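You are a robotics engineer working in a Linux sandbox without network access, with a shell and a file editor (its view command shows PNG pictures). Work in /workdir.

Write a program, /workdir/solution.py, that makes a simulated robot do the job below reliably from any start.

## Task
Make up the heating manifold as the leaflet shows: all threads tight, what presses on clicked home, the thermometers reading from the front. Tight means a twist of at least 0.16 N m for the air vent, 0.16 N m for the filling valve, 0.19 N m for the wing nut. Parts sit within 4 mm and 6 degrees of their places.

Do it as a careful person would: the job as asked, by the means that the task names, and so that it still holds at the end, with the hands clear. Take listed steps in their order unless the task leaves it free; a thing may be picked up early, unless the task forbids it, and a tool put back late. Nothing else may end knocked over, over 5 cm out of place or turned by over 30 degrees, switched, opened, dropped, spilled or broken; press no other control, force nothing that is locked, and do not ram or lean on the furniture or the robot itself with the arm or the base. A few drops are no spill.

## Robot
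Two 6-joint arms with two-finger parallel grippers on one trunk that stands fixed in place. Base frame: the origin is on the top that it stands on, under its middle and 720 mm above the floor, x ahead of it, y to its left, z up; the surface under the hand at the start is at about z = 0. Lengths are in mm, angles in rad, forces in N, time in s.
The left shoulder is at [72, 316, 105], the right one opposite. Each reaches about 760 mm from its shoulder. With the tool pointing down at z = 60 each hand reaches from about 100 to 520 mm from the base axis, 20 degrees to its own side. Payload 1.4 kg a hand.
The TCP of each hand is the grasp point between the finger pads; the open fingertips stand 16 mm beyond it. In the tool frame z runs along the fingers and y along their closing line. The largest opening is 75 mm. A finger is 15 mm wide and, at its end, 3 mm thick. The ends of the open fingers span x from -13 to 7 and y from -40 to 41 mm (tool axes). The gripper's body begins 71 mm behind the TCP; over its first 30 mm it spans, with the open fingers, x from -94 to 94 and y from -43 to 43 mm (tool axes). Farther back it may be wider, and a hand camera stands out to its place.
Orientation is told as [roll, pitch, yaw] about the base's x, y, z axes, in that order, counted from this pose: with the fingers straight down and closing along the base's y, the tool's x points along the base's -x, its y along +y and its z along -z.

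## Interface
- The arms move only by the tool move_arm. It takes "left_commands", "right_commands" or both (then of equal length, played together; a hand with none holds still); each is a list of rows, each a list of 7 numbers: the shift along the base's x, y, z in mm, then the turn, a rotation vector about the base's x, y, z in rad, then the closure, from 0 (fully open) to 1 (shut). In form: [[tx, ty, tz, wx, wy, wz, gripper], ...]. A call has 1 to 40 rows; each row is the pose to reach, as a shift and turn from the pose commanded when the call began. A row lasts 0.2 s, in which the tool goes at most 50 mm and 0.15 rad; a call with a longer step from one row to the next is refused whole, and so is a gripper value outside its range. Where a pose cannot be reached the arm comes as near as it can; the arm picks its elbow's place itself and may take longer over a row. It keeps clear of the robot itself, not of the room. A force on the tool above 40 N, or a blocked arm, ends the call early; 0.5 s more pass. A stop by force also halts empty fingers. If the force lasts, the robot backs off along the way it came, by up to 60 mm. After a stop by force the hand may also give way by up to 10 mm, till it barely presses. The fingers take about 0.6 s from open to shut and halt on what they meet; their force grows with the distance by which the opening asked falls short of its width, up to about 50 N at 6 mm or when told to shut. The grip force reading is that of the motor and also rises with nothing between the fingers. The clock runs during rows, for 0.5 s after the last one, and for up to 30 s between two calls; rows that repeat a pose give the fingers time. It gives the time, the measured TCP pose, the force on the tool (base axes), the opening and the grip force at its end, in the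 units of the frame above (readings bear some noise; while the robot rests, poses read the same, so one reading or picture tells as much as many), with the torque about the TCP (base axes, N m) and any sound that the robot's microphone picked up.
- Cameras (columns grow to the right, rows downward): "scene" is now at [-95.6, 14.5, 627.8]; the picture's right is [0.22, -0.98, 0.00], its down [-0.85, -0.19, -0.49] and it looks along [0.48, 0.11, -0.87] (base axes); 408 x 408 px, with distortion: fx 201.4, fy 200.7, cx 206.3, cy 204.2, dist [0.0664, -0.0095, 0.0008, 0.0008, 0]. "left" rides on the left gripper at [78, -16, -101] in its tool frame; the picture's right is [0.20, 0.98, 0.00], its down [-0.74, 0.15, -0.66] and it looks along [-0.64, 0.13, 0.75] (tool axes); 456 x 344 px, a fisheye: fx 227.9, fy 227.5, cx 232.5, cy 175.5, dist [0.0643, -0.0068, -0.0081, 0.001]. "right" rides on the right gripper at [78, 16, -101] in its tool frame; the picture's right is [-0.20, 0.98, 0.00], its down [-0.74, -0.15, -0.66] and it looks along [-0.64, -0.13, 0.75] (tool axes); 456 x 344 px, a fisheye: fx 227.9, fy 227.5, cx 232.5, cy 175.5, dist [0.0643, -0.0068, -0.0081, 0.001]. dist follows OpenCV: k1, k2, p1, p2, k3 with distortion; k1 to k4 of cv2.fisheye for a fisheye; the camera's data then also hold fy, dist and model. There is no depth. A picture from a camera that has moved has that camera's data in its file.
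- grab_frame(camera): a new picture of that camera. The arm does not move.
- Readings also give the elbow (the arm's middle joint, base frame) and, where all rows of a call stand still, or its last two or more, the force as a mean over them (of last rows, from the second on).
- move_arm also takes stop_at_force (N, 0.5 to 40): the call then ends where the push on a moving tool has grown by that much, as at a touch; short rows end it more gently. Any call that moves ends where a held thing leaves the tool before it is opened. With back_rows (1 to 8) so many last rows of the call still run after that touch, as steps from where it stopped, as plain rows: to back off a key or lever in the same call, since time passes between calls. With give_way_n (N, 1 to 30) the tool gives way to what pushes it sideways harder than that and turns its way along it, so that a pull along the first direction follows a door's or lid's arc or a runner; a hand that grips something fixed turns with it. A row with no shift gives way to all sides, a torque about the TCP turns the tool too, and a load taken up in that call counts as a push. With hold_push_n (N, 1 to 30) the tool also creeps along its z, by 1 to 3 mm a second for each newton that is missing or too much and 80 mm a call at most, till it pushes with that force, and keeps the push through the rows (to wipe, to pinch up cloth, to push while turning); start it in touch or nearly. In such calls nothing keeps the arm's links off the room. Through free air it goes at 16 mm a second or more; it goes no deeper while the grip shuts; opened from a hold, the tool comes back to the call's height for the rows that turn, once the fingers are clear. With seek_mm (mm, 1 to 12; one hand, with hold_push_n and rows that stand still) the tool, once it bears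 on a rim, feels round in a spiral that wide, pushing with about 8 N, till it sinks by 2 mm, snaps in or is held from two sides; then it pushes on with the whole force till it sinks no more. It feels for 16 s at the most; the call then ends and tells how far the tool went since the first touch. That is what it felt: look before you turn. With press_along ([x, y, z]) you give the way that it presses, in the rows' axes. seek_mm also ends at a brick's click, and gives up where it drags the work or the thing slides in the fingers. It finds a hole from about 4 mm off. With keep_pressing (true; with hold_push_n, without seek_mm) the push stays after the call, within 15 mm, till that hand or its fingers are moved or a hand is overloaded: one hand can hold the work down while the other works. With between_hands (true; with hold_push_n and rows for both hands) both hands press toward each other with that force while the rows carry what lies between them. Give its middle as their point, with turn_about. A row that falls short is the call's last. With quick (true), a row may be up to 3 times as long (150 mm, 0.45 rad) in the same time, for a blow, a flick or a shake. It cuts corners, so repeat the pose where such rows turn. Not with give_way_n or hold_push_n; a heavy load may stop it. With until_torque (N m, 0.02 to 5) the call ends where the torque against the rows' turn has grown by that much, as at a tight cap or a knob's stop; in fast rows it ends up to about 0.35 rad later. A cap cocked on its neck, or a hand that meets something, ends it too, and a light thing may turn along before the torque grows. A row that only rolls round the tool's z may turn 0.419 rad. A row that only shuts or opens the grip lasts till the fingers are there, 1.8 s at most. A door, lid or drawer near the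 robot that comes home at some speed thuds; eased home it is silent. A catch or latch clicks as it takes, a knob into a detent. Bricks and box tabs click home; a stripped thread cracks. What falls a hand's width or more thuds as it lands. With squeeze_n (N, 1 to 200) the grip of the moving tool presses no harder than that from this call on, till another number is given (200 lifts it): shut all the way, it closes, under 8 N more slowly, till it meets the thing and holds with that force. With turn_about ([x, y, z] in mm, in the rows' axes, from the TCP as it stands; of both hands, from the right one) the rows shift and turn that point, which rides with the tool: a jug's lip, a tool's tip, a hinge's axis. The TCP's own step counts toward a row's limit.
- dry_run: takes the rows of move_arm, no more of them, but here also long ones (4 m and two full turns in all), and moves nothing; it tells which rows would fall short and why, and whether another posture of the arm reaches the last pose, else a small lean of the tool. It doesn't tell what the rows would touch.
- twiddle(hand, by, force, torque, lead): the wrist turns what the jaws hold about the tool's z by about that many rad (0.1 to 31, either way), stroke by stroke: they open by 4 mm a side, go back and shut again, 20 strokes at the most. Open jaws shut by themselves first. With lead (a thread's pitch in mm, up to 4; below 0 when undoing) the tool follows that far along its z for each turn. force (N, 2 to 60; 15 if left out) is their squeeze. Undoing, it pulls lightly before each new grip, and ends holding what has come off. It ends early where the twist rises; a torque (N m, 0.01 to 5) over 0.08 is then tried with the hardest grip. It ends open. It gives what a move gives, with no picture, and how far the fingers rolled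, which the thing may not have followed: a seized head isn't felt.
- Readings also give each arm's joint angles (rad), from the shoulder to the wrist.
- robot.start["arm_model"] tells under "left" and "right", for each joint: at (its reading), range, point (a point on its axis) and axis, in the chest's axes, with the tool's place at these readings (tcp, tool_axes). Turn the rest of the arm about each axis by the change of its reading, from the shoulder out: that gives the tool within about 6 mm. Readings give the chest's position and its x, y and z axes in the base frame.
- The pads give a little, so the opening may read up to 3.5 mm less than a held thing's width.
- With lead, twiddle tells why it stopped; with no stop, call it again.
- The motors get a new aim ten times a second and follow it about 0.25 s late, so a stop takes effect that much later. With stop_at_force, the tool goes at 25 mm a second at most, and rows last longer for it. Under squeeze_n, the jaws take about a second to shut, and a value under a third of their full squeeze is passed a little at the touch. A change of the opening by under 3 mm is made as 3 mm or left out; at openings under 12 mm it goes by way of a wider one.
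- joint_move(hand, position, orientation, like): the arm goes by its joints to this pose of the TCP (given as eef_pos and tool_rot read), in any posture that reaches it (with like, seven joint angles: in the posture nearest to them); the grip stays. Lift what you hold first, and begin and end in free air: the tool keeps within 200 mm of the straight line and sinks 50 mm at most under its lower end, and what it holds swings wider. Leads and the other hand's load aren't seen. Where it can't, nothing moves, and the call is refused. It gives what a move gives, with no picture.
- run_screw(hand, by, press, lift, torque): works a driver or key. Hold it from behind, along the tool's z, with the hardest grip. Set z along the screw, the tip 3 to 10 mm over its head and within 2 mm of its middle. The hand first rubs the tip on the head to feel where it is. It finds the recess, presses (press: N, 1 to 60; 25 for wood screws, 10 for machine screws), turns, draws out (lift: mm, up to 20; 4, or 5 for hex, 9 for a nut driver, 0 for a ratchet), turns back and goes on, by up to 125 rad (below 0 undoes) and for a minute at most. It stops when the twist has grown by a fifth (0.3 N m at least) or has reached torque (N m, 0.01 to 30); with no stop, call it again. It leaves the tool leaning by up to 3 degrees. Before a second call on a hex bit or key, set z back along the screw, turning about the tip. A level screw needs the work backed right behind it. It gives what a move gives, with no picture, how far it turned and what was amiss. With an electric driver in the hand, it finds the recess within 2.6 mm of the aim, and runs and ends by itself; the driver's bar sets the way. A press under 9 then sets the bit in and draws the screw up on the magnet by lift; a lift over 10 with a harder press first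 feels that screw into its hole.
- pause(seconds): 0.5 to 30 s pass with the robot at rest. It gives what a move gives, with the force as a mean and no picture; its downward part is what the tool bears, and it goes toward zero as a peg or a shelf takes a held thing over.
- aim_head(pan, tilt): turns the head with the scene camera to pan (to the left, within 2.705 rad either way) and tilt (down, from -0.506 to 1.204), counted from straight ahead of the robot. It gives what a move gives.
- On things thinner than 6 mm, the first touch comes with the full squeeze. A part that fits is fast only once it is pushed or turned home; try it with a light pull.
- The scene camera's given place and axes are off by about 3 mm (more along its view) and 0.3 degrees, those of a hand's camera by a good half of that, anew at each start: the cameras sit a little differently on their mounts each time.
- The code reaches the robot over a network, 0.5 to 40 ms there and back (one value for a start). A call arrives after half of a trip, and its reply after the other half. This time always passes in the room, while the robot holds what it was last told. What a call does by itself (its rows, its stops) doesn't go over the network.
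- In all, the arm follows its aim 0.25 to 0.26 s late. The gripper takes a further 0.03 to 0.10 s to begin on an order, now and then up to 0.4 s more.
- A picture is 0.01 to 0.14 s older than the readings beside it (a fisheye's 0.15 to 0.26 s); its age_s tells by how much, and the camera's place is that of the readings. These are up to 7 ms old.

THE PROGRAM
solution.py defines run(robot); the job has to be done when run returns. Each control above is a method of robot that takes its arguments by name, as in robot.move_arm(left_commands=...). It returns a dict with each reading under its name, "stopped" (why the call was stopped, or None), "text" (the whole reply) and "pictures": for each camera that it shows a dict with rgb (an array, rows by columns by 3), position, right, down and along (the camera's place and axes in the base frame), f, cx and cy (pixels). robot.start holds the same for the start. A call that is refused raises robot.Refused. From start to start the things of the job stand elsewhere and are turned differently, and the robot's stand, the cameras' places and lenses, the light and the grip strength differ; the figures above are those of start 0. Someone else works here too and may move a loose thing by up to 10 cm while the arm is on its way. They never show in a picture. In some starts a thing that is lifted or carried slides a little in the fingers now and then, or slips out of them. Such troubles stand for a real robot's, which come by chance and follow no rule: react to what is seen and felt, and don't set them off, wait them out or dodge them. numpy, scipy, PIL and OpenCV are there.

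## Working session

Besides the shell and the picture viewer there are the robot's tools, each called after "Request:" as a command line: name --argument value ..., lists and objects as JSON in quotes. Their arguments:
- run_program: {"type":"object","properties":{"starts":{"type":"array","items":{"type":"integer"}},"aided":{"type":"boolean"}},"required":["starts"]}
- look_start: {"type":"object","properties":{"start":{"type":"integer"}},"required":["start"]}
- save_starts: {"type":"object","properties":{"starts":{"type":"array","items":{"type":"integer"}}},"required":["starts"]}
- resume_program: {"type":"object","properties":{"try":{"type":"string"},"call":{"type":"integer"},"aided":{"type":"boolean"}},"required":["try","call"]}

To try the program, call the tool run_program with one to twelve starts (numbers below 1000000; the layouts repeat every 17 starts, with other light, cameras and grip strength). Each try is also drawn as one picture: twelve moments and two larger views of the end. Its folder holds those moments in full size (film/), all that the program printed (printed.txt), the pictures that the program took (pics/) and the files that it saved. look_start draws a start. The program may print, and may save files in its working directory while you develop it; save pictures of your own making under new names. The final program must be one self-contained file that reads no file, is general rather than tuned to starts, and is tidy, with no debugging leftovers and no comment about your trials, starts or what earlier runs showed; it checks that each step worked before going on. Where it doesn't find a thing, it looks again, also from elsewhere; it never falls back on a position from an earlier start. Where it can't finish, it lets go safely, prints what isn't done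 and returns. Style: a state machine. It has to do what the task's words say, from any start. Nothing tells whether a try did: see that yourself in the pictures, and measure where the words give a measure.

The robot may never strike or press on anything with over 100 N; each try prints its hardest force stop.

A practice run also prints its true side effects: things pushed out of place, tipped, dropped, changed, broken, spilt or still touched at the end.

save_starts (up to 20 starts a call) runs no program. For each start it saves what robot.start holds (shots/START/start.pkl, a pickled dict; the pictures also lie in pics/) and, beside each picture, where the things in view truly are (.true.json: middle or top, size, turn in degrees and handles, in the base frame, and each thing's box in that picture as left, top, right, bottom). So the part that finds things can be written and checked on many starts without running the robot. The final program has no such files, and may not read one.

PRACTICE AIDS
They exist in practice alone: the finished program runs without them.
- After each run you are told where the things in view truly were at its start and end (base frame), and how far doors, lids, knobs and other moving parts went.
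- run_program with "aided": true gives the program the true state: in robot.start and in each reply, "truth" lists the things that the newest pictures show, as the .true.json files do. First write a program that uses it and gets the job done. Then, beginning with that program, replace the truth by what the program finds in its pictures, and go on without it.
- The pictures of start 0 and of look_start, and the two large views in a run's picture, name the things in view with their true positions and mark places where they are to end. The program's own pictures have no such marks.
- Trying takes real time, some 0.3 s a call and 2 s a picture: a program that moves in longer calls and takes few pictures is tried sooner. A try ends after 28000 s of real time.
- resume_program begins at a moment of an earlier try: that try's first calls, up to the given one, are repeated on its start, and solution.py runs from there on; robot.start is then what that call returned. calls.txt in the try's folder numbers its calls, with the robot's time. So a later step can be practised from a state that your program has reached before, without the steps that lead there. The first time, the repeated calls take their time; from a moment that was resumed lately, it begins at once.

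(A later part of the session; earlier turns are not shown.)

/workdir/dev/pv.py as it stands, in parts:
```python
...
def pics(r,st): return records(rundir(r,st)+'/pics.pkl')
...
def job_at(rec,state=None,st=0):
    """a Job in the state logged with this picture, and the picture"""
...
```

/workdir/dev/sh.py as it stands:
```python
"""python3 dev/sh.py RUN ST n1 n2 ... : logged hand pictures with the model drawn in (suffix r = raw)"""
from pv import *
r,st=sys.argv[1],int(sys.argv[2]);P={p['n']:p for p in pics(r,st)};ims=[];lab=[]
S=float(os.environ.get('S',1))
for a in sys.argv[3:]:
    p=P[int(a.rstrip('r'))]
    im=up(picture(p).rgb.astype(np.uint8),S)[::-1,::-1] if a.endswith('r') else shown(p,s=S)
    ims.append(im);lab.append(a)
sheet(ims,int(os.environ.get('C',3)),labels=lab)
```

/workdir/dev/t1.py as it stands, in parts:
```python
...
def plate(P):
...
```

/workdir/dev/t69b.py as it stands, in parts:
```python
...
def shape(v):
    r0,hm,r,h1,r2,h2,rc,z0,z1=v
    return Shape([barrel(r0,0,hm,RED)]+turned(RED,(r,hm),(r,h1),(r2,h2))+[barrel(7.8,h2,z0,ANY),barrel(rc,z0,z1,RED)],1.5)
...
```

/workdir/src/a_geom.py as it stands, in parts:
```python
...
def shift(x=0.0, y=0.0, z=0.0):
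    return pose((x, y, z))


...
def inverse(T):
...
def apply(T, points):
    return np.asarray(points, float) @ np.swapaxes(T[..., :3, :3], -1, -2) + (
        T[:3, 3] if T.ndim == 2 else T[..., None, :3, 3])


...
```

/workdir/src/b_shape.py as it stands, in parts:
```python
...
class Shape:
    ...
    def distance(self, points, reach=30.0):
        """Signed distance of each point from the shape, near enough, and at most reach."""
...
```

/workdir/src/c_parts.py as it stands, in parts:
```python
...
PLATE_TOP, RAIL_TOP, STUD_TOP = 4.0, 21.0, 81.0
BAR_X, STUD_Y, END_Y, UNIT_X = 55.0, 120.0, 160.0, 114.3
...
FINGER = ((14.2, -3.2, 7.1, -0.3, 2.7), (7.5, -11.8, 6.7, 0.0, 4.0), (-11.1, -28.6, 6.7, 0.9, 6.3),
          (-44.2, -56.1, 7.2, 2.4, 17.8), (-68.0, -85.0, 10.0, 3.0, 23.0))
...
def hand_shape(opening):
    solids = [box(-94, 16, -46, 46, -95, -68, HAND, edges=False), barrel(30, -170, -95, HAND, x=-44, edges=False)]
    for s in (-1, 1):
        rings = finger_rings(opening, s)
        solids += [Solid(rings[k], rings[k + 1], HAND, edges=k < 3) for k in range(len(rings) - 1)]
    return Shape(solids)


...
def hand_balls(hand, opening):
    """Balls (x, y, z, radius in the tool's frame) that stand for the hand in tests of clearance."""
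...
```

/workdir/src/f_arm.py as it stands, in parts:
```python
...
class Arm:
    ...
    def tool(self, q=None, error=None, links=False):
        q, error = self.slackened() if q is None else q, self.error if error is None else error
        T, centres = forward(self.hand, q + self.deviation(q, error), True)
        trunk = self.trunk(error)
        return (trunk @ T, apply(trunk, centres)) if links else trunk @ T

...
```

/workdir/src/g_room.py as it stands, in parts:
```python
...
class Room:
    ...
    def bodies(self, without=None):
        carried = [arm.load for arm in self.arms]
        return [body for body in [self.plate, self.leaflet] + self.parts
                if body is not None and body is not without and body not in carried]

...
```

```bash
cd /workdir; cat src/h_plan.py
```

```text
# ------------------------------------------------------------------------------------------- planning

HOVER = 45.0
REGRASP_COST = 4.0
BENCH_HALF = 530.0


class Move:
    """One pick and place: the arm, the part, the number of the grasp and the opening before it.

    stops are the poses in which the part may be set down on the bench; they are None if it goes to its place.
    """

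    def __init__(self, arm, part, number, opening, stops, cost):
        self.arm, self.part, self.number, self.opening, self.stops, self.cost = arm, part, number, opening, stops, cost


def load_points(arm):
    return None if arm.load is None else apply(arm.held, arm.load.kind.hull)


def column(arm, T, heights):
    """The postures with the tool at these heights above T."""
    return arm.near_joints(np.array([shift(z=h) @ T for h in heights]))


def posture_cost(arm, T):
    """How awkward it is to work with the tool at T; infinite where the arm can't."""
    q = arm.joints(T)
    room = leeway(q)
    return np.where(room > 0.04, 1.5 * ramp(-room, -0.2, -0.04) ** 2 + ramp(-q[..., 2], -0.85, -0.4) ** 2
                    + 2 * (1 + T[..., 2, 2]), np.inf)


def bench_cost(kind, T, numbers=slice(None)):
    """For grasps of a part that rests at T: how near the hand comes to the bench, and how lopsided it holds."""
    tools, widths, loose = T @ kind.grasps[numbers], kind.widths[numbers], kind.loose[numbers]
    cost = np.full(len(tools), np.inf)
    suited = np.where(loose, abs(T[2, 2] - kind.rests[-1][2, 2]) < 0.5, np.abs(tools[:, 2, 1]) < (0.55 if kind.round else 0.2))
    index = np.nonzero(suited & (tools[:, 2, 2] < -0.4))[0]
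    for width in np.unique(widths[index]):
        some = index[widths[index] == width]
        balls = hand_balls('right', round(min(width + 16, OPEN)))
        height = apply(tools[some], balls[:, :3])[..., 2] - balls[:, 3]
        tips, body = height[:, balls[:, 2] > -12].min(1), height[:, balls[:, 2] <= -12].min(1)
        cost[some] = np.where((tips > 0.5) & (body > 2.5), 2 * ramp(-body, -14, -2.5) ** 2 + ramp(-tips, -3, 0), np.inf)
    return cost + 8 * tools[:, 2, 1] ** 2 + 4.0 * loose


def view_cost(T):
    """How poorly the camera tells where a part lies between the fingers, when it looks along the bench."""
    return 2 * ramp(-T[..., 2, :3] @ unit(CAMERA * (1, 0, 1)), -0.55, -0.2) ** 2


def mount_cost(arm, kind, T):
    """Beyond posture_cost: pressing and turning go best with the wrist above the work, and turning with it wound back."""
    cost = posture_cost(arm, T) + 1.5 * ramp(-arm.joints(T)[..., 2], -0.95, -0.5) ** 2
    if kind.joint != 'lay':
        wrist = TOOL * T[..., :2, 2] + (kind.joint == 'press') * TOOL_OFFSET * T[..., :2, 0]
        cost = cost + (np.linalg.norm(wrist, axis=-1) / 55) ** 4
    if kind.joint == 'screw':
        cost = cost + 0.4 * (SIDE[arm.hand] * arm.joints(T)[..., 5] - LOWEST[5])
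    return cost


class Planner:
    """Chooses grasps, places to set a part down on the way, and paths."""

    def __init__(self, room):
        self.room, self.barred = room, []
        self.random = np.random.default_rng(1)
        self.views = self.random.uniform([-1.5, -0.6, 0.6, 0.0, 0.8, -1.9], [1.7, 1.1, 2.3, 1.45, 2.34, 1.9], (24000, 6))

    def route(self, arm, goal, opening, beyond=()):
        """A clear path to the posture goal, or None. The robot's guard has to let it pass, and the postures beyond it."""
        start, load = arm.q, load_points(arm)
        ends = self.room.clearance(arm, np.array([start, goal]), opening, load=load)
        if ends[1] < 0 or leeway(goal) < 0.02:
            return None
        swing = np.array([550, 550, 450, 300, 250, 130]) + (0 if load is None else np.abs(load).max())

        def clear(a, b, ample):
            q = np.linspace(a, b, int(np.abs(b - a) @ swing / 22) + 3)
            gaps, most, slope = (ends, 16.0, 0.04) if ample else (np.minimum(ends, 5), 8.0, 0.015)
            need = np.min([np.full(len(q), most)] + [gap - 2 + slope * np.abs(q - end) @ swing
                                                     for gap, end in zip(gaps, (start, goal))], 0)
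            return all((self.room.clearance(arm, q[k::4], opening, load=load) > need[k::4]).all() for k in (2, 0, 1, 3))

        def lifted(q, height):
            return column(arm, arm.tool(q), [height])[0]

        def trials():
            yield []
            for height in (40, 80, 130, 190):
                up = [lifted(q, max(15.0, height + 70 - arm.tool(q)[2, 3])) for q in (start, goal)]
                yield from ([up[1]], [up[0]], up)
            for _ in range(40):
                up = [lifted(q, self.random.uniform(20, 160)) for q in (start, goal)]
                via = (up[0] + up[1]) / 2 + self.random.normal(0, 1, 6) * (0.35, 0.2, 0.3, 0.3, 0.3, 0.5)
                yield [up[0], via, up[1]]

        refusals = 0
        for ample in (True, False):
            for vias in trials():
                path = [start, *(np.clip(q, LOWEST + 0.05, HIGHEST - 0.05) for q in vias), goal]
                if all(clear(a, b, ample) for a, b in zip(path, path[1:])):
                    if arm.would_pass(path[1:] + list(beyond)):
                        return path[1:]
                    refusals += 1
                    if refusals > 4:
                        return None
        return None

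    def room_cost(self, arm, T, opening, part, width, present):
        """How tight it is for the hand to come down to T, close to this width on the part and go up again.

        It is infinite where the hand would touch anything; present says whether the part is in the open fingers' way.
        """
        q = arm.raised(arm.joints(T), (0, 15, 30, HOVER))
        if any(other is arm and np.abs(posture - q[0]).max() < 0.2 for other, posture in self.barred):
            return np.inf
        gap = self.room.clearance(arm, q, opening, None if present else part, tips=6.0).min()
        if gap < 1 or leeway(q).min() < 0.02 or self.room.clearance(arm, q[:2], width, part, tips=6.0).min() < 0.5:
            return np.inf
        return 3 * ramp(-gap, -7, -1) ** 2

    def best_tool(self, arm, tools, cost, part, width, spares, present=False, most=10):
        """Of these tool poses, each with a cost so far, the one that is best with the room it finds.

        Gives its whole cost, its number and the best opening; that is width and one of the spares, the first if it can.
        """
        best = np.inf, None, None
        for k in np.argsort(cost)[:most]:
            for rank, opening in enumerate(np.minimum(width + np.array(spares), OPEN)):
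                if cost[k] + 0.4 * rank < best[0]:
                    total = cost[k] + 0.4 * rank + self.room_cost(arm, tools[k], opening, part, width, present)
                    best = (total, k, opening) if total < best[0] else best
        return best

    def placing(self, arm, part, targets, grip, width, final, most=24):
        """Of the poses in which the part may be set down with this grasp, the number of the best and its cost."""
        tools = targets @ grip
        cost = mount_cost(arm, part.kind, tools) if final else posture_cost(arm, tools) + 8 * tools[:, 2, 1] ** 2
        cost, k, _ = self.best_tool(arm, tools, cost, part, width, [12], most=most)
        return k, cost

    def margins(self, part, poses):
        """How much room there is to spare around the part in each of these poses on the bench."""
        room = self.room
        hull = apply(poses, part.kind.hull[:16 + int(part.kind.size.max() / 7)])
        gaps = [room.gap(hull.reshape(-1, 3), part, 50.0, bench=False).reshape(hull.shape[:2]), room.from_bars(hull) - 30,
                BENCH_HALF - np.abs(hull[..., 1] - room.plate.pose[1, 3]), hull[..., 0] - 20]
        gaps += [np.linalg.norm(hull[..., :2] - foot[:2], axis=2) - 105 for foot in (*map(arm_base, SIDE), 0 * EX)]
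        return np.min(gaps, (0, 2), initial=50)

    def stations(self, part, rests):
        """Free places on the bench for the part in each of these ways to rest, with a cost for each."""
        kind, room, bulky = part.kind, self.room, part.kind.size.max() > 300
        spots = np.array([(x, y, 0.0) for x in range(130, 531, 25) for y in range(-550, 551, 25)])
        reach = np.min([np.linalg.norm(spots[:, :2] - arm_base(hand)[:2], axis=1) for hand in SIDE], 0)
        gap = np.minimum(room.gap(spots + 20 * EZ, part, 110.0, bench=False), room.from_bars(spots) - 25)
        gap -= kind.size[:2].min() / 2
        keep = (reach > (150 if bulky else 190)) & (reach < 440) & (gap > (7 if bulky else 22)) & room.on_bench(spots)
        spots, poses, costs = spots[keep][np.argsort(-gap[keep])], [], []
        for rest in rests:
            chosen = []
            for yaw in [0] if kind.alike and rest is kind.rests[0] else np.arange(0, 2 * pi, pi / (12 if bulky else 6)):
                T = np.array([shift(*spot) @ spin(EZ, yaw) @ rest for spot in spots]).reshape(-1, 4, 4)
                gap, first = self.margins(part, T), len(chosen)
                for k in np.argsort(-gap, kind='stable'):
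                    if gap[k] > 7 and all(length((T[k] - other)[:2, 3]) > 45 for other, _ in chosen[first:]):
                        chosen.append((T[k], 1.5 * ramp(-gap[k], -50, -14) ** 2 + 3 * ramp(-gap[k], -14, -7)))
            poses.append(np.array([T for T, _ in chosen]).reshape(-1, 4, 4))
            costs += [cost + length((T - part.pose)[:2, 3]) / 600 + 3.0 * (not kind.round and rest is not kind.rests[0])
                      for T, cost in chosen]
        return poses, np.array(costs)

    def visit_costs(self, kind, poses, families=slice(None)):
        """For each arm, pose (all resting alike) and family of grasps: the cost of working there, were nothing in the way."""
        costs = np.full((len(self.room.arms), len(poses), kind.family.max() + 1), np.inf)
        base = bench_cost(kind, poses[0])
        usable = np.nonzero((base < np.inf) & np.isin(kind.family, np.arange(costs.shape[2])[families]))[0]
        for a, arm in enumerate(self.room.arms):
            cost = posture_cost(arm, poses[:, None] @ kind.grasps[usable]) + base[usable]
            for k, family in enumerate(kind.family[usable]):
                costs[a, :, family] = np.minimum(costs[a, :, family], cost[:, k])
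        return costs

    @staticmethod
    def cheapest_way(kind, poses, visits, tolls, mounts, least):
        """The cost and the steps (arm, place, family) from place 0 to the goal (place -1), with least to two stops.

        A part may be stood up leaning a little, that is with the tool placed as for a steeper family.
        """
        steeper = [np.arange(len(kind.steeper))]
        for _ in kind.leaning_costs[1:]:
            steeper.append(kind.steeper[steeper[-1]])
        steeper, lying = np.array(steeper), poses[:, 2, 2] < 0.7
        extra = np.where(np.outer(lying, kind.leaning_costs), np.inf, kind.leaning_costs)
        leaning = visits[..., steeper] + extra[..., None]
        drops, onward, values = leaning.min(2), [mounts], []
        for _ in range(2):
            values.append((visits + onward[-1][:, None]).min((0, 2)) + tolls)
            onward.append((drops + values[-1][:, None]).min(1))
        totals = [(visits[:, 0] + cost).min() if stops >= least else np.inf for stops, cost in enumerate(onward)]
        steps, place = [], 0
        for stops in range(int(np.argmin(totals)), -1, -1):
            a, family = np.unravel_index(np.argmin(visits[:, place] + onward[stops]), mounts.shape)
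            steps.append((a, place, family))
            place = int(np.argmin(drops[a, :, family] + values[stops - 1])) if stops else -1
            steps.append((a, place, steeper[np.argmin(leaning[a, place, :, family]) if stops else 0, family]))
        return min(totals), steps

    def plan(self, part, goal, least=0):
        """The next move on the part's cheapest way to its goal with at least so many stops, or None.

        The way is first sought as if nothing stood about; then the room at each of its steps is checked.
        """
        kind, arms = part.kind, self.room.arms
        goals, poses, tolls, loose = goal @ kind.turns, part.pose[None], np.array([np.inf]), kind.loose[kind.first]
        mounts = np.full((len(arms), len(loose)), np.inf)
        mounts[:, ~loose] = [mount_cost(arm, kind, goals[:, None] @ kind.grasps[kind.first[~loose]]).min(0) for arm in arms]
        visits, checked, widened = self.visit_costs(kind, poses), {}, False
        for _ in range(500):
            total, steps = self.cheapest_way(kind, poses, visits, tolls, mounts, least)
            if total > REGRASP_COST + 2 and not widened:
                stations, costs = self.stations(part, kind.rests[:1] + kind.rests[1:][-1:])
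                start = np.where(loose, visits[:, 0].min(0), 0)
                useful = start <= min(np.sort(start[loose])[:60].max(initial=0), 99)
                visits = np.concatenate([visits] + [self.visit_costs(kind, T, useful) for T in stations if len(T)], 1)
                poses, tolls, widened = np.concatenate([poses] + stations), np.r_[tolls, costs + REGRASP_COST], True
                continue
            if total == np.inf:
                break
            unchecked = [step for step in steps if step not in checked]
            if not unchecked:
                (a, _, _), (_, place, family) = steps[:2]
                number, opening = checked[steps[0]]
                tools = poses[place] @ kind.grasps[kind.family == family]
                return Move(arms[a], part, number, opening, None if place < 0 else tools @ inverse(kind.grasps[number]), total)
            a, place, family = step = unchecked[0]
            members, width = np.nonzero(kind.family == family)[0], kind.widths[kind.first[family]]
            if place < 0:
                checked[step], mounts[a, family] = self.placing(arms[a], part, goals, kind.grasps[members[0]], width, True)
                continue
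            tools = poses[place] @ kind.grasps[members]
            cost = posture_cost(arms[a], tools) + bench_cost(kind, poses[place], members) + view_cost(tools) * (place == 0)
            for hand, tool in part.failures * (place == 0):
                alike = np.linalg.norm(tools[:, :3, :3] - tool[:3, :3], axis=(1, 2)) < 0.5
                cost = cost + 3.0 * alike * (hand == arms[a].hand)
            visits[a, place, family], k, opening = self.best_tool(arms[a], tools, cost, part, width, [22, 14], place == 0)
            checked[step] = None if k is None else (members[k], opening)
        return None

    def viewpoints(self, arm, picture, points):
        """Postures in free air, and for each how well its camera would see each of the points (0 to 1)."""
        T = arm.tool(self.views)
        camera = T @ arm.mount
        keep = (T[:, 2, 3] > 135) & (T[:, 2, 2] < -0.55) & (camera[:, 2, 3] > 190) & (camera[:, 2, 3] < 330)
        q, camera = self.views[keep], camera[keep]
        sweep = Sweep(picture, [])
        sweep.open = cv2.erode(sweep.open.astype(np.uint8), np.ones((11, 11), np.uint8), borderValue=0) > 0
        p = apply(inverse(camera), points).astype(np.float32)
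        distance = np.linalg.norm(p, axis=2)
        steep = (camera[:, 2, 3, None] - points[:, 2]) / distance
        return q, sweep.shows(picture.pixels(p)) * ramp(-distance, -440, -310) * ramp(steep, 0.45, 0.65)
```

```bash
cd /workdir/dev; cat > t70.py <<'E'
from pv import *
P={p['n']:p for p in pics('17',7)}
b,arm,pic=job_at(P[182],st=7)
room=b.room
T,c=arm.tool(P[182]['q'],links=True)
print(T.round(2))
for dz in (0,-10,-20,-25):
  Tz=shift(z=dz)@T
  balls=hand_balls('right',62);pts=apply(Tz,balls[:,:3])
  for body in room.bodies():
    d=body.shape.distance(apply(inverse(body.pose),pts),60)-balls[:,3]
    k=np.argmin(d)
    if d[k]<25: print(dz,body.kind.name if body.kind else 'plate/leaf',round(d[k],1),balls[k].round(),pts[k].round(), apply(inverse(body.pose),pts[k]).round())
E
timeout 100 python3 t70.py; grep -n "def plate_solids" -A16 ../src/c_parts.py | cut -c1-170; grep -n "def finger_rings" -A12 ../src/c_parts.py | cut -c1-170; S=2 C=2 timeout 100 python3 sh.py 17 7 182r 203r
```

```text
[[  -0.84   -0.53   -0.16  350.08]
 [  -0.52    0.85   -0.1  -248.01]
 [   0.19    0.     -0.98   49.24]
 [   0.      0.      0.      1.  ]]
0 plate/leaf 9.0 [-71.  34. -56.   0.] [ 401. -177.   91.] [  -1. -129.   91.]
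0 actuator 7.0 [ 7. 31. 14.  0.] [ 326. -227.   37.] [-16.  31.  20.]
0 actuator 21.0 [ -6. -36.   0.   0.] [ 374. -275.   48.] [-27.  64.  23.]
-10 plate/leaf 2.0 [-91.  26. -81.  18.] [ 426. -171.  102.] [  25. -123.  102.]
-10 actuator 6.0 [ -6. -31.   0.   0.] [ 371. -272.   38.] [-18. -31.  36.]
-10 actuator 19.0 [ -6. -36.   0.   0.] [ 374. -275.   38.] [-17.  64.  24.]
-20 plate/leaf 2.0 [-91.  26. -81.  18.] [ 426. -171.   92.] [  25. -123.   92.]
-20 actuator 6.0 [-12. -31.   8.   0.] [ 375. -269.   20.] [  1. -31.  41.]
-20 actuator 19.0 [ -6. -36.   0.   0.] [ 374. -275.   28.] [-7. 64. 24.]
-25 plate/leaf 2.0 [-91.  26. -81.  18.] [ 426. -171.   87.] [  25. -123.   87.]
-25 actuator 6.0 [-12. -31.   8.   0.] [ 375. -269.   15.] [  6. -31.  41.]
-25 actuator 17.0 [  7. -46. -31.   0.] [ 373. -288.   56.] [-35.  52.  26.]
16:def plate_solids():
17-    top = PLATE_TOP
18-    solids = [box(-90, 145, -150, 150, 0, top, GREY), box(30, 80, -100, 100, top, top + 0.1, RED),
19-              box(-80, -30, -100, 100, top, top + 0.1, BLUE)]
20-    for y in (-STUD_Y, STUD_Y):
21-        solids += [box(-84, 84, y - 10, y + 10, top, RAIL_TOP, DARK), barrel(4, RAIL_TOP, STUD_TOP, STEEL, y=y)]
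22-        solids += [box(x - 3.5, x + 3.5, y - 10, y + 10, RAIL_TOP, 37.8, DARK) for x in (-78.4, -31.7, 31.7, 78.4)]
23-    for s in (-1, 1):
24-        solids += [box(UNIT_X + 22.8 * s, UNIT_X + 25.5 * s, -58.5, 58.5, top, 10.3, DARK),
25-                   box(UNIT_X - 22.8, UNIT_X + 22.8, 55.8 * s, 58.5 * s, top, 10.3, DARK)]
26-    return solids
27-
28-
29-def bar_solids(colour, spigot):
30-    solids = [prism(chamfered(18, 18, 5) + (0, 21), 1, -133, 133, STEEL)]
31-    for s in (-1, 1):
32-        solids += [prism(chamfered(21, 21, 4.8) + (0, 21), 1, 133 * s, 181.7 * s, colour),
168:def finger_rings(opening, s):
169-    """Cross-sections of a finger; FINGER lists height, back, front, inner face and thickness of each."""
170-    return np.array([[(back, s * (opening / 2 + inner + t * thick), z), (front, s * (opening / 2 + inner + u * thick), z)][k]
171-                     for z, back, front, inner, thick in FINGER
172-                     for k, t, u in ((0, 0, 0), (1, 0, 0), (1, 0, 1), (0, 0.8, 0))]).reshape(-1, 4, 3)
173-
174-
175-@functools.lru_cache(None)
176-def hand_shape(opening):
177-    solids = [box(-94, 16, -46, 46, -95, -68, HAND, edges=False), barrel(30, -170, -95, HAND, x=-44, edges=False)]
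178-    for s in (-1, 1):
179-        rings = finger_rings(opening, s)
180-        solids += [Solid(rings[k], rings[k + 1], HAND, edges=k < 3) for k in range(len(rings) - 1)]
```

View /workdir/v/a.png

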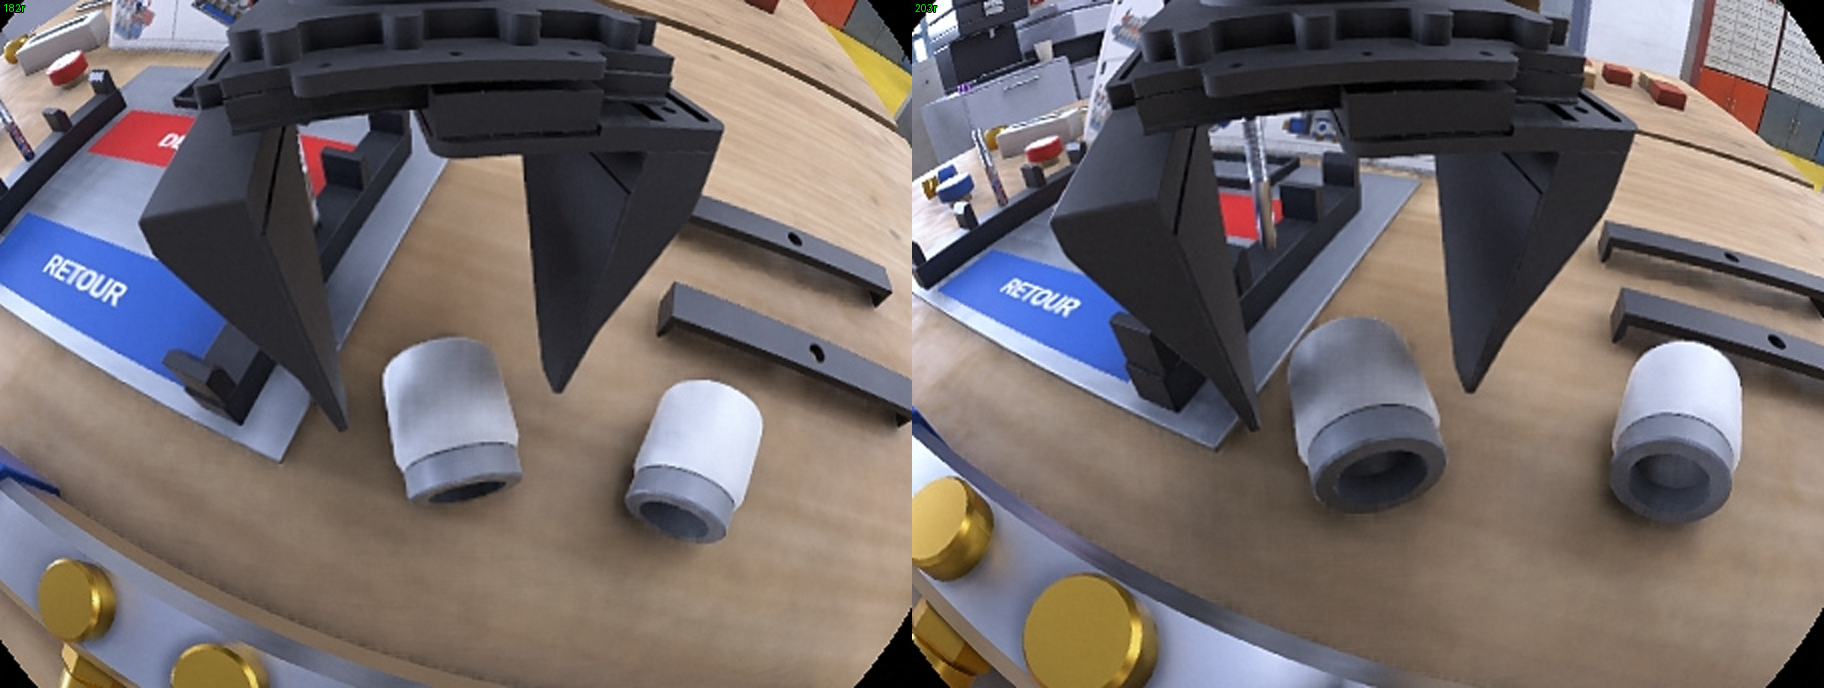

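```bash
cd /workdir; sed -n 1,15p src/c_parts.py; grep -n "def distance" -A16 src/b_shape.py; grep -n "class Shape" -A28 src/b_shape.py; cat dev/ed.py; cat src/i_bench.py
```

```text
# ------------------------------------------------------------------------------ the parts and the hand
# A part's frame has its origin in the middle of its underside and z up, as it sits in the finished manifold.
# The manifold's frame lies on the table between the two bars, with x away from the robot.

PLATE_TOP, RAIL_TOP, STUD_TOP = 4.0, 21.0, 81.0
BAR_X, STUD_Y, END_Y, UNIT_X = 55.0, 120.0, 160.0, 114.3
CIRCUITS = (75.0, 25.0, -25.0, -75.0)
BAR_TOP, BLOCK_TOP, DIAL_TOP = 39.0, 42.0, 26.1
CLAMP_UNDER, CLAMP_TOP = 11.0, 17.0
BAR_Z = RAIL_TOP - 2.0
CLAMP_Z = BAR_Z + BAR_TOP - CLAMP_UNDER


124:    def distance(self, points, reach=30.0):
125-        """Signed distance of each point from the shape, near enough, and at most reach."""
126-        out = np.full(len(points), reach)
127-        near = np.nonzero(np.all((points > self.low - reach) & (points < self.high + reach), 1))[0]
128-        if len(near):
129-            p = points[near]
130-            square = (p * p).sum(1)[:, None] - 2 * p @ self.centre.T + (self.centre ** 2).sum(1)
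131-            point, solid = np.nonzero(square < (self.radius + reach) ** 2)
132-            d = (np.einsum('pfk,pk->pf', self.normal[solid], p[point]) - self.offset[solid]).max(1)
133-            np.minimum.at(out, near[point], d)
134-        return out
135-
136-
53:class Shape:
54-    """A set of solids, prepared for ray casting, distance queries and edge fitting."""
55-
56-    def __init__(self, solids, spacing=2.0):
57-        self.solids, self.spacing = solids, spacing
58-        self.colour = np.array([s.colour for s in solids], int)
59-        self.normal = np.zeros((len(solids), SIDES + 2, 3))
60-        self.offset = np.full((len(solids), SIDES + 2), 1e6)
61-        self.centre, self.radius = np.zeros((len(solids), 3)), np.zeros(len(solids))
62-        for i, s in enumerate(solids):
63-            normal, offset = s.planes()
64-            self.normal[i, :len(normal)], self.offset[i, :len(normal)] = normal, offset
65-            corners = np.vstack([s.low, s.high])
66-            self.centre[i] = corners.mean(0)
67-            self.radius[i] = np.linalg.norm(corners - self.centre[i], axis=1).max()
68-        self.corners = np.vstack([np.vstack([s.low, s.high]) for s in solids])
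69-        self.low, self.high = self.corners.min(0), self.corners.max(0)
70-        self._edges = None
71-
72-    def edges(self):
73-        """Points along all edges: place, direction, the two faces' normals and the solid's number."""
74-        if self._edges is None:
75-            out = []
76-            for i, s in enumerate(self.solids):
77-                if not s.edges:
78-                    continue
79-                n, face = len(s.low), self.normal[i]
80-                k = np.arange(n)
81-                a = np.vstack([s.low, s.high, s.low])
def sub(f,a,b,n=1):
    f=f if '/' in f else next(p for p in __import__('glob').glob('/workdir/src/*.py') if p.split('/')[-1].startswith(f))
    s=open(f).read(); assert s.count(a)>=1,(f,a); assert n!=1 or s.count(a)==1,('twice',f,a); open(f,'w').write(s.replace(a,b))
def between(f,a,b,new):
    """replace from the start of a up to (not including) b"""
    f=f if '/' in f else next(p for p in __import__('glob').glob('/workdir/src/*.py') if p.split('/')[-1].startswith(f))
    s=open(f).read(); i=s.index(a); j=s.index(b,i+1) if b else len(s); open(f,'w').write(s[:i]+new+s[j:])


# ------------------------------------------------------------------------------------ looking about

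BARS, CONVINCING = ('red bar', 'blue bar'), 0.45


class Bench:
    """Getting to know the bench: where the plate, the leaflet and the parts are, and how the arms' readings err."""

    def __init__(self, robot):
        self.robot = robot
        self.arms = [Arm(robot, hand) for hand in SIDE]
        self.room = Room(self.arms)
        self.planner, self.calibration = Planner(self.room), Calibration(self.arms)
        self.plate = Shape(plate_solids(), 4)
        self.sample, self.calibrated, self.trail = {}, False, np.zeros(3)

    def travel(self, arm, goal, opening=None, beyond=()):
        """Takes the arm to a posture by a clear path."""
        for other in self.arms:
            if other is not arm and np.abs(other.q - PARKED).max() > 0.2:
                self.park(other)
        self.come_free(arm)
        width = max(arm.opening if opening is None else opening, arm.width * bool(arm.load))
        path = self.planner.route(arm, goal, width, beyond)
        if path is None:
            raise NoWay(f'the {arm.hand} arm has no clear way')
        arm.follow(path, opening)
        arm.anchor()

    def come_free(self, arm):
        """Lifts the hand out from between things."""
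        if arm.adrift:
            arm.anchor()
        for _ in range(2):
            if self.room.clearance(arm, arm.q[None], arm.width, load=load_points(arm))[0] < 2 and arm.tool()[2, 3] < 200:
                arm.rise(22)

    def hover(self, arm, T, height, opening=None):
        """Takes the tool to this height over T; a place that can't be come at is barred from further plans."""
        q = arm.joints(T)
        try:
            self.travel(arm, arm.raised(q, [height])[0], opening, [q])
        except Trouble:
            self.planner.barred.append((arm, q))
            raise

    def park(self, arm):
        self.come_free(arm)
        path = self.planner.route(arm, PARKED, arm.width)
        arm.follow(path or self.way_up(arm) + [PARKED], rest=0)

    @staticmethod
    def way_up(arm):
        """A way straight up and back from wherever the arm is, to above everything."""
        path = list(column(arm, arm.tool(), [40, 90]))
        return path + [np.r_[path[-1][0], PARKED[1:5], path[-1][5]]]

    def clear_the_view(self):
        for arm in self.arms:
            arm.anchor()
            arm.follow(self.way_up(arm) + [PARKED], OPEN, rest=0)

    def head_sweep(self, pan, bodies):
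        self.robot.aim_head(pan=pan, tilt=1.0)
        self.robot.pause(seconds=0.5)
        return Sweep(Picture(self.robot.grab_frame(camera='scene')['pictures']['scene']), bodies)

    def find_fixture(self, sweep, shape, key, colour, spread, spans, support=0.7):
        camera, yaws = inverse(sweep.picture.pose), np.arange(-0.4, 0.41, 0.05)
        guesses = sweep.guesses(shape.skin(600), np.eye(4), key, colour, yaws, self.room.on_bench, 8, 4, 30)
        fits = [fit_edges(sweep.picture, shape, camera @ T, information(spread, camera[:3, :3]), spans=spans) for T in guesses]
        fit = max(fits, key=lambda fit: fit.support * fit.count, default=None)
        if fit is None or fit.support < support:
            return None
        T = sweep.picture.pose @ fit.pose
        return Body(shape, shift(*T[:2, 3]) @ spin(EZ, heading(T[:3, 0])))

    def find_fixtures(self):
        """Finds the plate, the leaflet and the bars with the head's camera."""
        room = self.room
        for pan in (0.0, 0.5, -0.5, 0.25, -0.25):
            sweep = self.head_sweep(pan, room.bodies())
            room.plate = room.plate or self.find_fixture(sweep, self.plate, (-BAR_X, 60, PLATE_TOP), BLUE,
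                                                         [15, 15, 2, 0.005, 0.005, 0.1], (5, 3, 2, 1.5))
            room.leaflet = room.leaflet or self.find_fixture(sweep, LEAFLET, (10, 0, 17), WHITE,
                                                             [25, 25, 2, 0.005, 0.02, 0.1], (10, 7, 5, 3, 2))
            if room.plate and room.leaflet:
                sweep.hide(in_camera(sweep.picture, room.bodies()))
                for kind in self.missing(BARS, 0.2):
                    room.add(sweep.parts(kind, room.on_bench, room.bodies(), 2)[:1])
                if not self.missing(BARS, 0.2):
                    return
        if not (room.plate and room.leaflet):
            raise Trouble('the plate or the leaflet is not to be seen')

    def missing(self, names=KINDS, merit=0.35):
        return [KINDS[name] for name in names
                if sum(part.kind.name == name and part.merit > merit for part in self.room.parts) < KINDS[name].count]

    def tour(self, arm, postures):
        """Pictures from these postures, taken in a short round; those that can't be reached are left out."""
        postures = list(postures)
        while postures:
            k = int(np.argmin([(np.abs(q - arm.q) * (2.5, 2, 2, 1, 1, 1)).max() for q in postures]))
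            try:
                self.travel(arm, postures.pop(k), OPEN)
            except Trouble:
                continue
            yield arm.look()

    def free_views(self, arm, postures):
        return self.room.clearance(arm, postures, OPEN) > 18

    def calibrate(self, arm):
        """Looks at the plate from several sides and fits the error of the arm's readings to what is seen."""
        room, pictures, found = self.room, [], 0
        self.sample[arm] = arm.look()
        points = apply(room.plate.pose, [(x, y, PLATE_TOP) for x in (-70, 0, 70) for y in (-110, 0, 110)])
        postures, sight = self.planner.viewpoints(arm, self.sample[arm], points)
        postures = postures[np.argsort(-sight.sum(1))[:160]]
        weights = np.array([2, 2, 2, 1, 1, 0.7])
        for picture in self.tour(arm, spread_out(postures[self.free_views(arm, postures)] * weights, 7) / weights):
            pictures.append(picture)
            found += self.sight_plate(picture, wide=found < 3)
        if found < 3:
            raise Trouble(f'the {arm.hand} camera does not make out the plate')
        arm.find_mount(pictures)
        self.recalibrate()
        return pictures

    def sight_plate(self, picture, wide):
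        """Adds a sighting of the plate to the calibration; wide allows for a camera pose that is still rough."""
        room = self.room
        picture.update()
        T = inverse(picture.pose) @ room.plate.pose
        starts = [spin(axis, 0.06) @ T for axis in (EX, -EX, EY, -EY)] * wide + [T]
        others = picture.hand + in_camera(picture, room.bodies(room.plate)) * (not wide)
        fits = [fit_edges(picture, self.plate, S, information([20] * 3 + [0.1] * 3), others, anchor=T,
                          spans=(20, 14, 10, 6, 4, 2.5, 2)) for S in starts]
        fit = max(fits, key=lambda fit: fit.count)
        if fit.support < 0.7 or fit.count < 120:
            return False
        self.calibration.sightings.append((picture, fit))
        self.recalibrate()
        return True

    def recalibrate(self):
        """Refits the arms' errors to all that they have seen before the work began, and moves the parts to suit."""
        if not self.calibrated:
            self.calibration.landmarks = [(apply(part.rest, part.kind.middle)[2], part.views)
                                          for part in self.room.parts if len(part.views) > 1]
            self.calibration.solve(self.room.plate.pose)
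        for part in self.room.parts:
            if part.picture is not None and part.picture.arm is not None:
                part.picture.update()
                part.pose = part.picture.pose @ part.fit.pose
                part.pose = part.settled(part.picture.pose[:3, 3], self.room.floor(part.middle))

    def cells(self, on_plate=False):
        """A grid of points over the part of the bench on which loose parts may lie, or over the plate."""
        p = np.array([(x, y, 15.0) for x in range(90, 760, 40) for y in range(-700, 701, 40)])
        near = self.room.plate.shape.distance(apply(inverse(self.room.plate.pose), p)) < 12
        return p[self.room.on_bench(p) & (near == on_plate)]

    def scan(self, arm, points, most=9):
        """Pictures of those of the points that are on the arm's side, from as few postures as will do."""
        points = points[points[:, 1] * SIDE[arm.hand] < 30]
        if not len(points):
            return
        postures, sight = self.planner.viewpoints(arm, self.sample[arm], points)
        sight *= self.planner.random.uniform(0.8, 1, (len(sight), 1))
        chosen, seen = [], np.zeros(len(points))
        while len(chosen) < most:
            gain = np.maximum(sight - seen, 0).sum(1)
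            k = int(np.argmax(gain))
            if gain[k] < max(0.3, 0.012 * len(points)):
                break
            if self.free_views(arm, postures[k:k + 1])[0]:
                chosen.append(postures[k])
                seen = np.maximum(seen, np.minimum(1.4 * sight[k], 1))
            sight[k] = 0
        yield from self.tour(arm, chosen)

    def take_in(self, picture, kinds, on_plate=False):
        """Adds the parts of these kinds that the picture shows to what is known.

        Once the bench has been surveyed, only what no convincing part accounts for is searched.
        """
        picture.update()
        room, eye = self.room, picture.pose[:3, 3]
        fixed = [body for body in room.bodies() if body.kind not in kinds or body.place is not None
                 or self.calibrated and body.merit > CONVINCING]
        sweep = Sweep(picture, [body for body in fixed if not (on_plate and body is room.plate)])
        for kind in kinds:
            found = sweep.parts(kind, lambda p: room.on_bench(p) & (np.linalg.norm(p - eye, axis=1) < 450), fixed,
                                kind.count + 1 + 4 * self.calibrated, PLATE_TOP * on_plate)
            room.add(found)
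            sure = [part for part in found if part.merit > CONVINCING and part in room.parts]
            fixed = fixed + sure
            sweep.hide(in_camera(picture, sure))
        self.recalibrate()

    def take_stock(self):
        """Finds everything on the bench, and looks again for what is missing."""
        kinds, pictures = list(KINDS.values()), []
        self.clear_the_view()
        self.find_fixtures()
        for arm in self.arms:
            for picture in itertools.chain(self.calibrate(arm), self.scan(arm, self.cells())):
                self.take_in(picture, kinds)
                pictures.append(picture)
        self.calibrated = True
        for picture in pictures:
            self.take_in(picture, self.missing(merit=0.62))
        for arm in 2 * self.arms[::-1]:
            self.room.keep_best()
            log('missing', [kind.name for kind in self.missing()])
            self.seek(arm, self.cells(), self.missing(), lambda: not self.missing())
        self.room.keep_best()

    def seek(self, arm, points, kinds, enough, on_plate=False):
        """Looks over these points for parts of these kinds, till enough are found."""
        for picture in () if enough() else self.scan(arm, points):
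            self.take_in(picture, kinds, on_plate)
            if enough():
                return

    def look_for(self, kind, near):
        """Seeks a loose part: first round the point near, then all over the bench, and last on the plate."""
        def found():
            return any(part.merit > 0.33 for part in self.room.loose(kind))

        cells = self.cells()
        arms = sorted(self.arms, key=lambda arm: length(arm_base(arm.hand) - near))
        for points, on_plate in ((cells[np.linalg.norm(cells - near, axis=1) < 170], False), (cells, False),
                                 (self.cells(True), True)):
            for arm in arms:
                self.seek(arm, points, [kind], found, on_plate)
        self.room.keep_best()
```

```bash
cd /workdir/dev; cat >> t70.py <<'E'
tip=apply(room.plate.pose,np.array([(0,-STUD_Y,STUD_TOP)]))
p=apply(inverse(T),tip);print('stud tip in tool',p,hand_shape(62).distance(p,50))
print(FINGER)
for dz in (0,-5,-10,-20,-25): print(dz,hand_shape(62).distance(apply(inverse(shift(z=dz)@T),tip),50))
E
timeout 100 python3 t70.py | tail -9
```

```text
-25 actuator 6.0 [-12. -31.   8.   0.] [ 375. -269.   15.] [  6. -31.  41.]
-25 actuator 17.0 [  7. -46. -31.   0.] [ 373. -288.   56.] [-35.  52.  26.]
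stud tip in tool [[-77.761  41.352 -47.295]] [11]
((14.2, -3.2, 7.1, -0.3, 2.7), (7.5, -11.8, 6.7, 0.0, 4.0), (-11.1, -28.6, 6.7, 0.9, 6.3), (-44.2, -56.1, 7.2, 2.4, 17.8), (-68.0, -85.0, 10.0, 3.0, 23.0))
0 [11]
-5 [6]
-10 [2]
-20 [-1]
-25 [-3]
```

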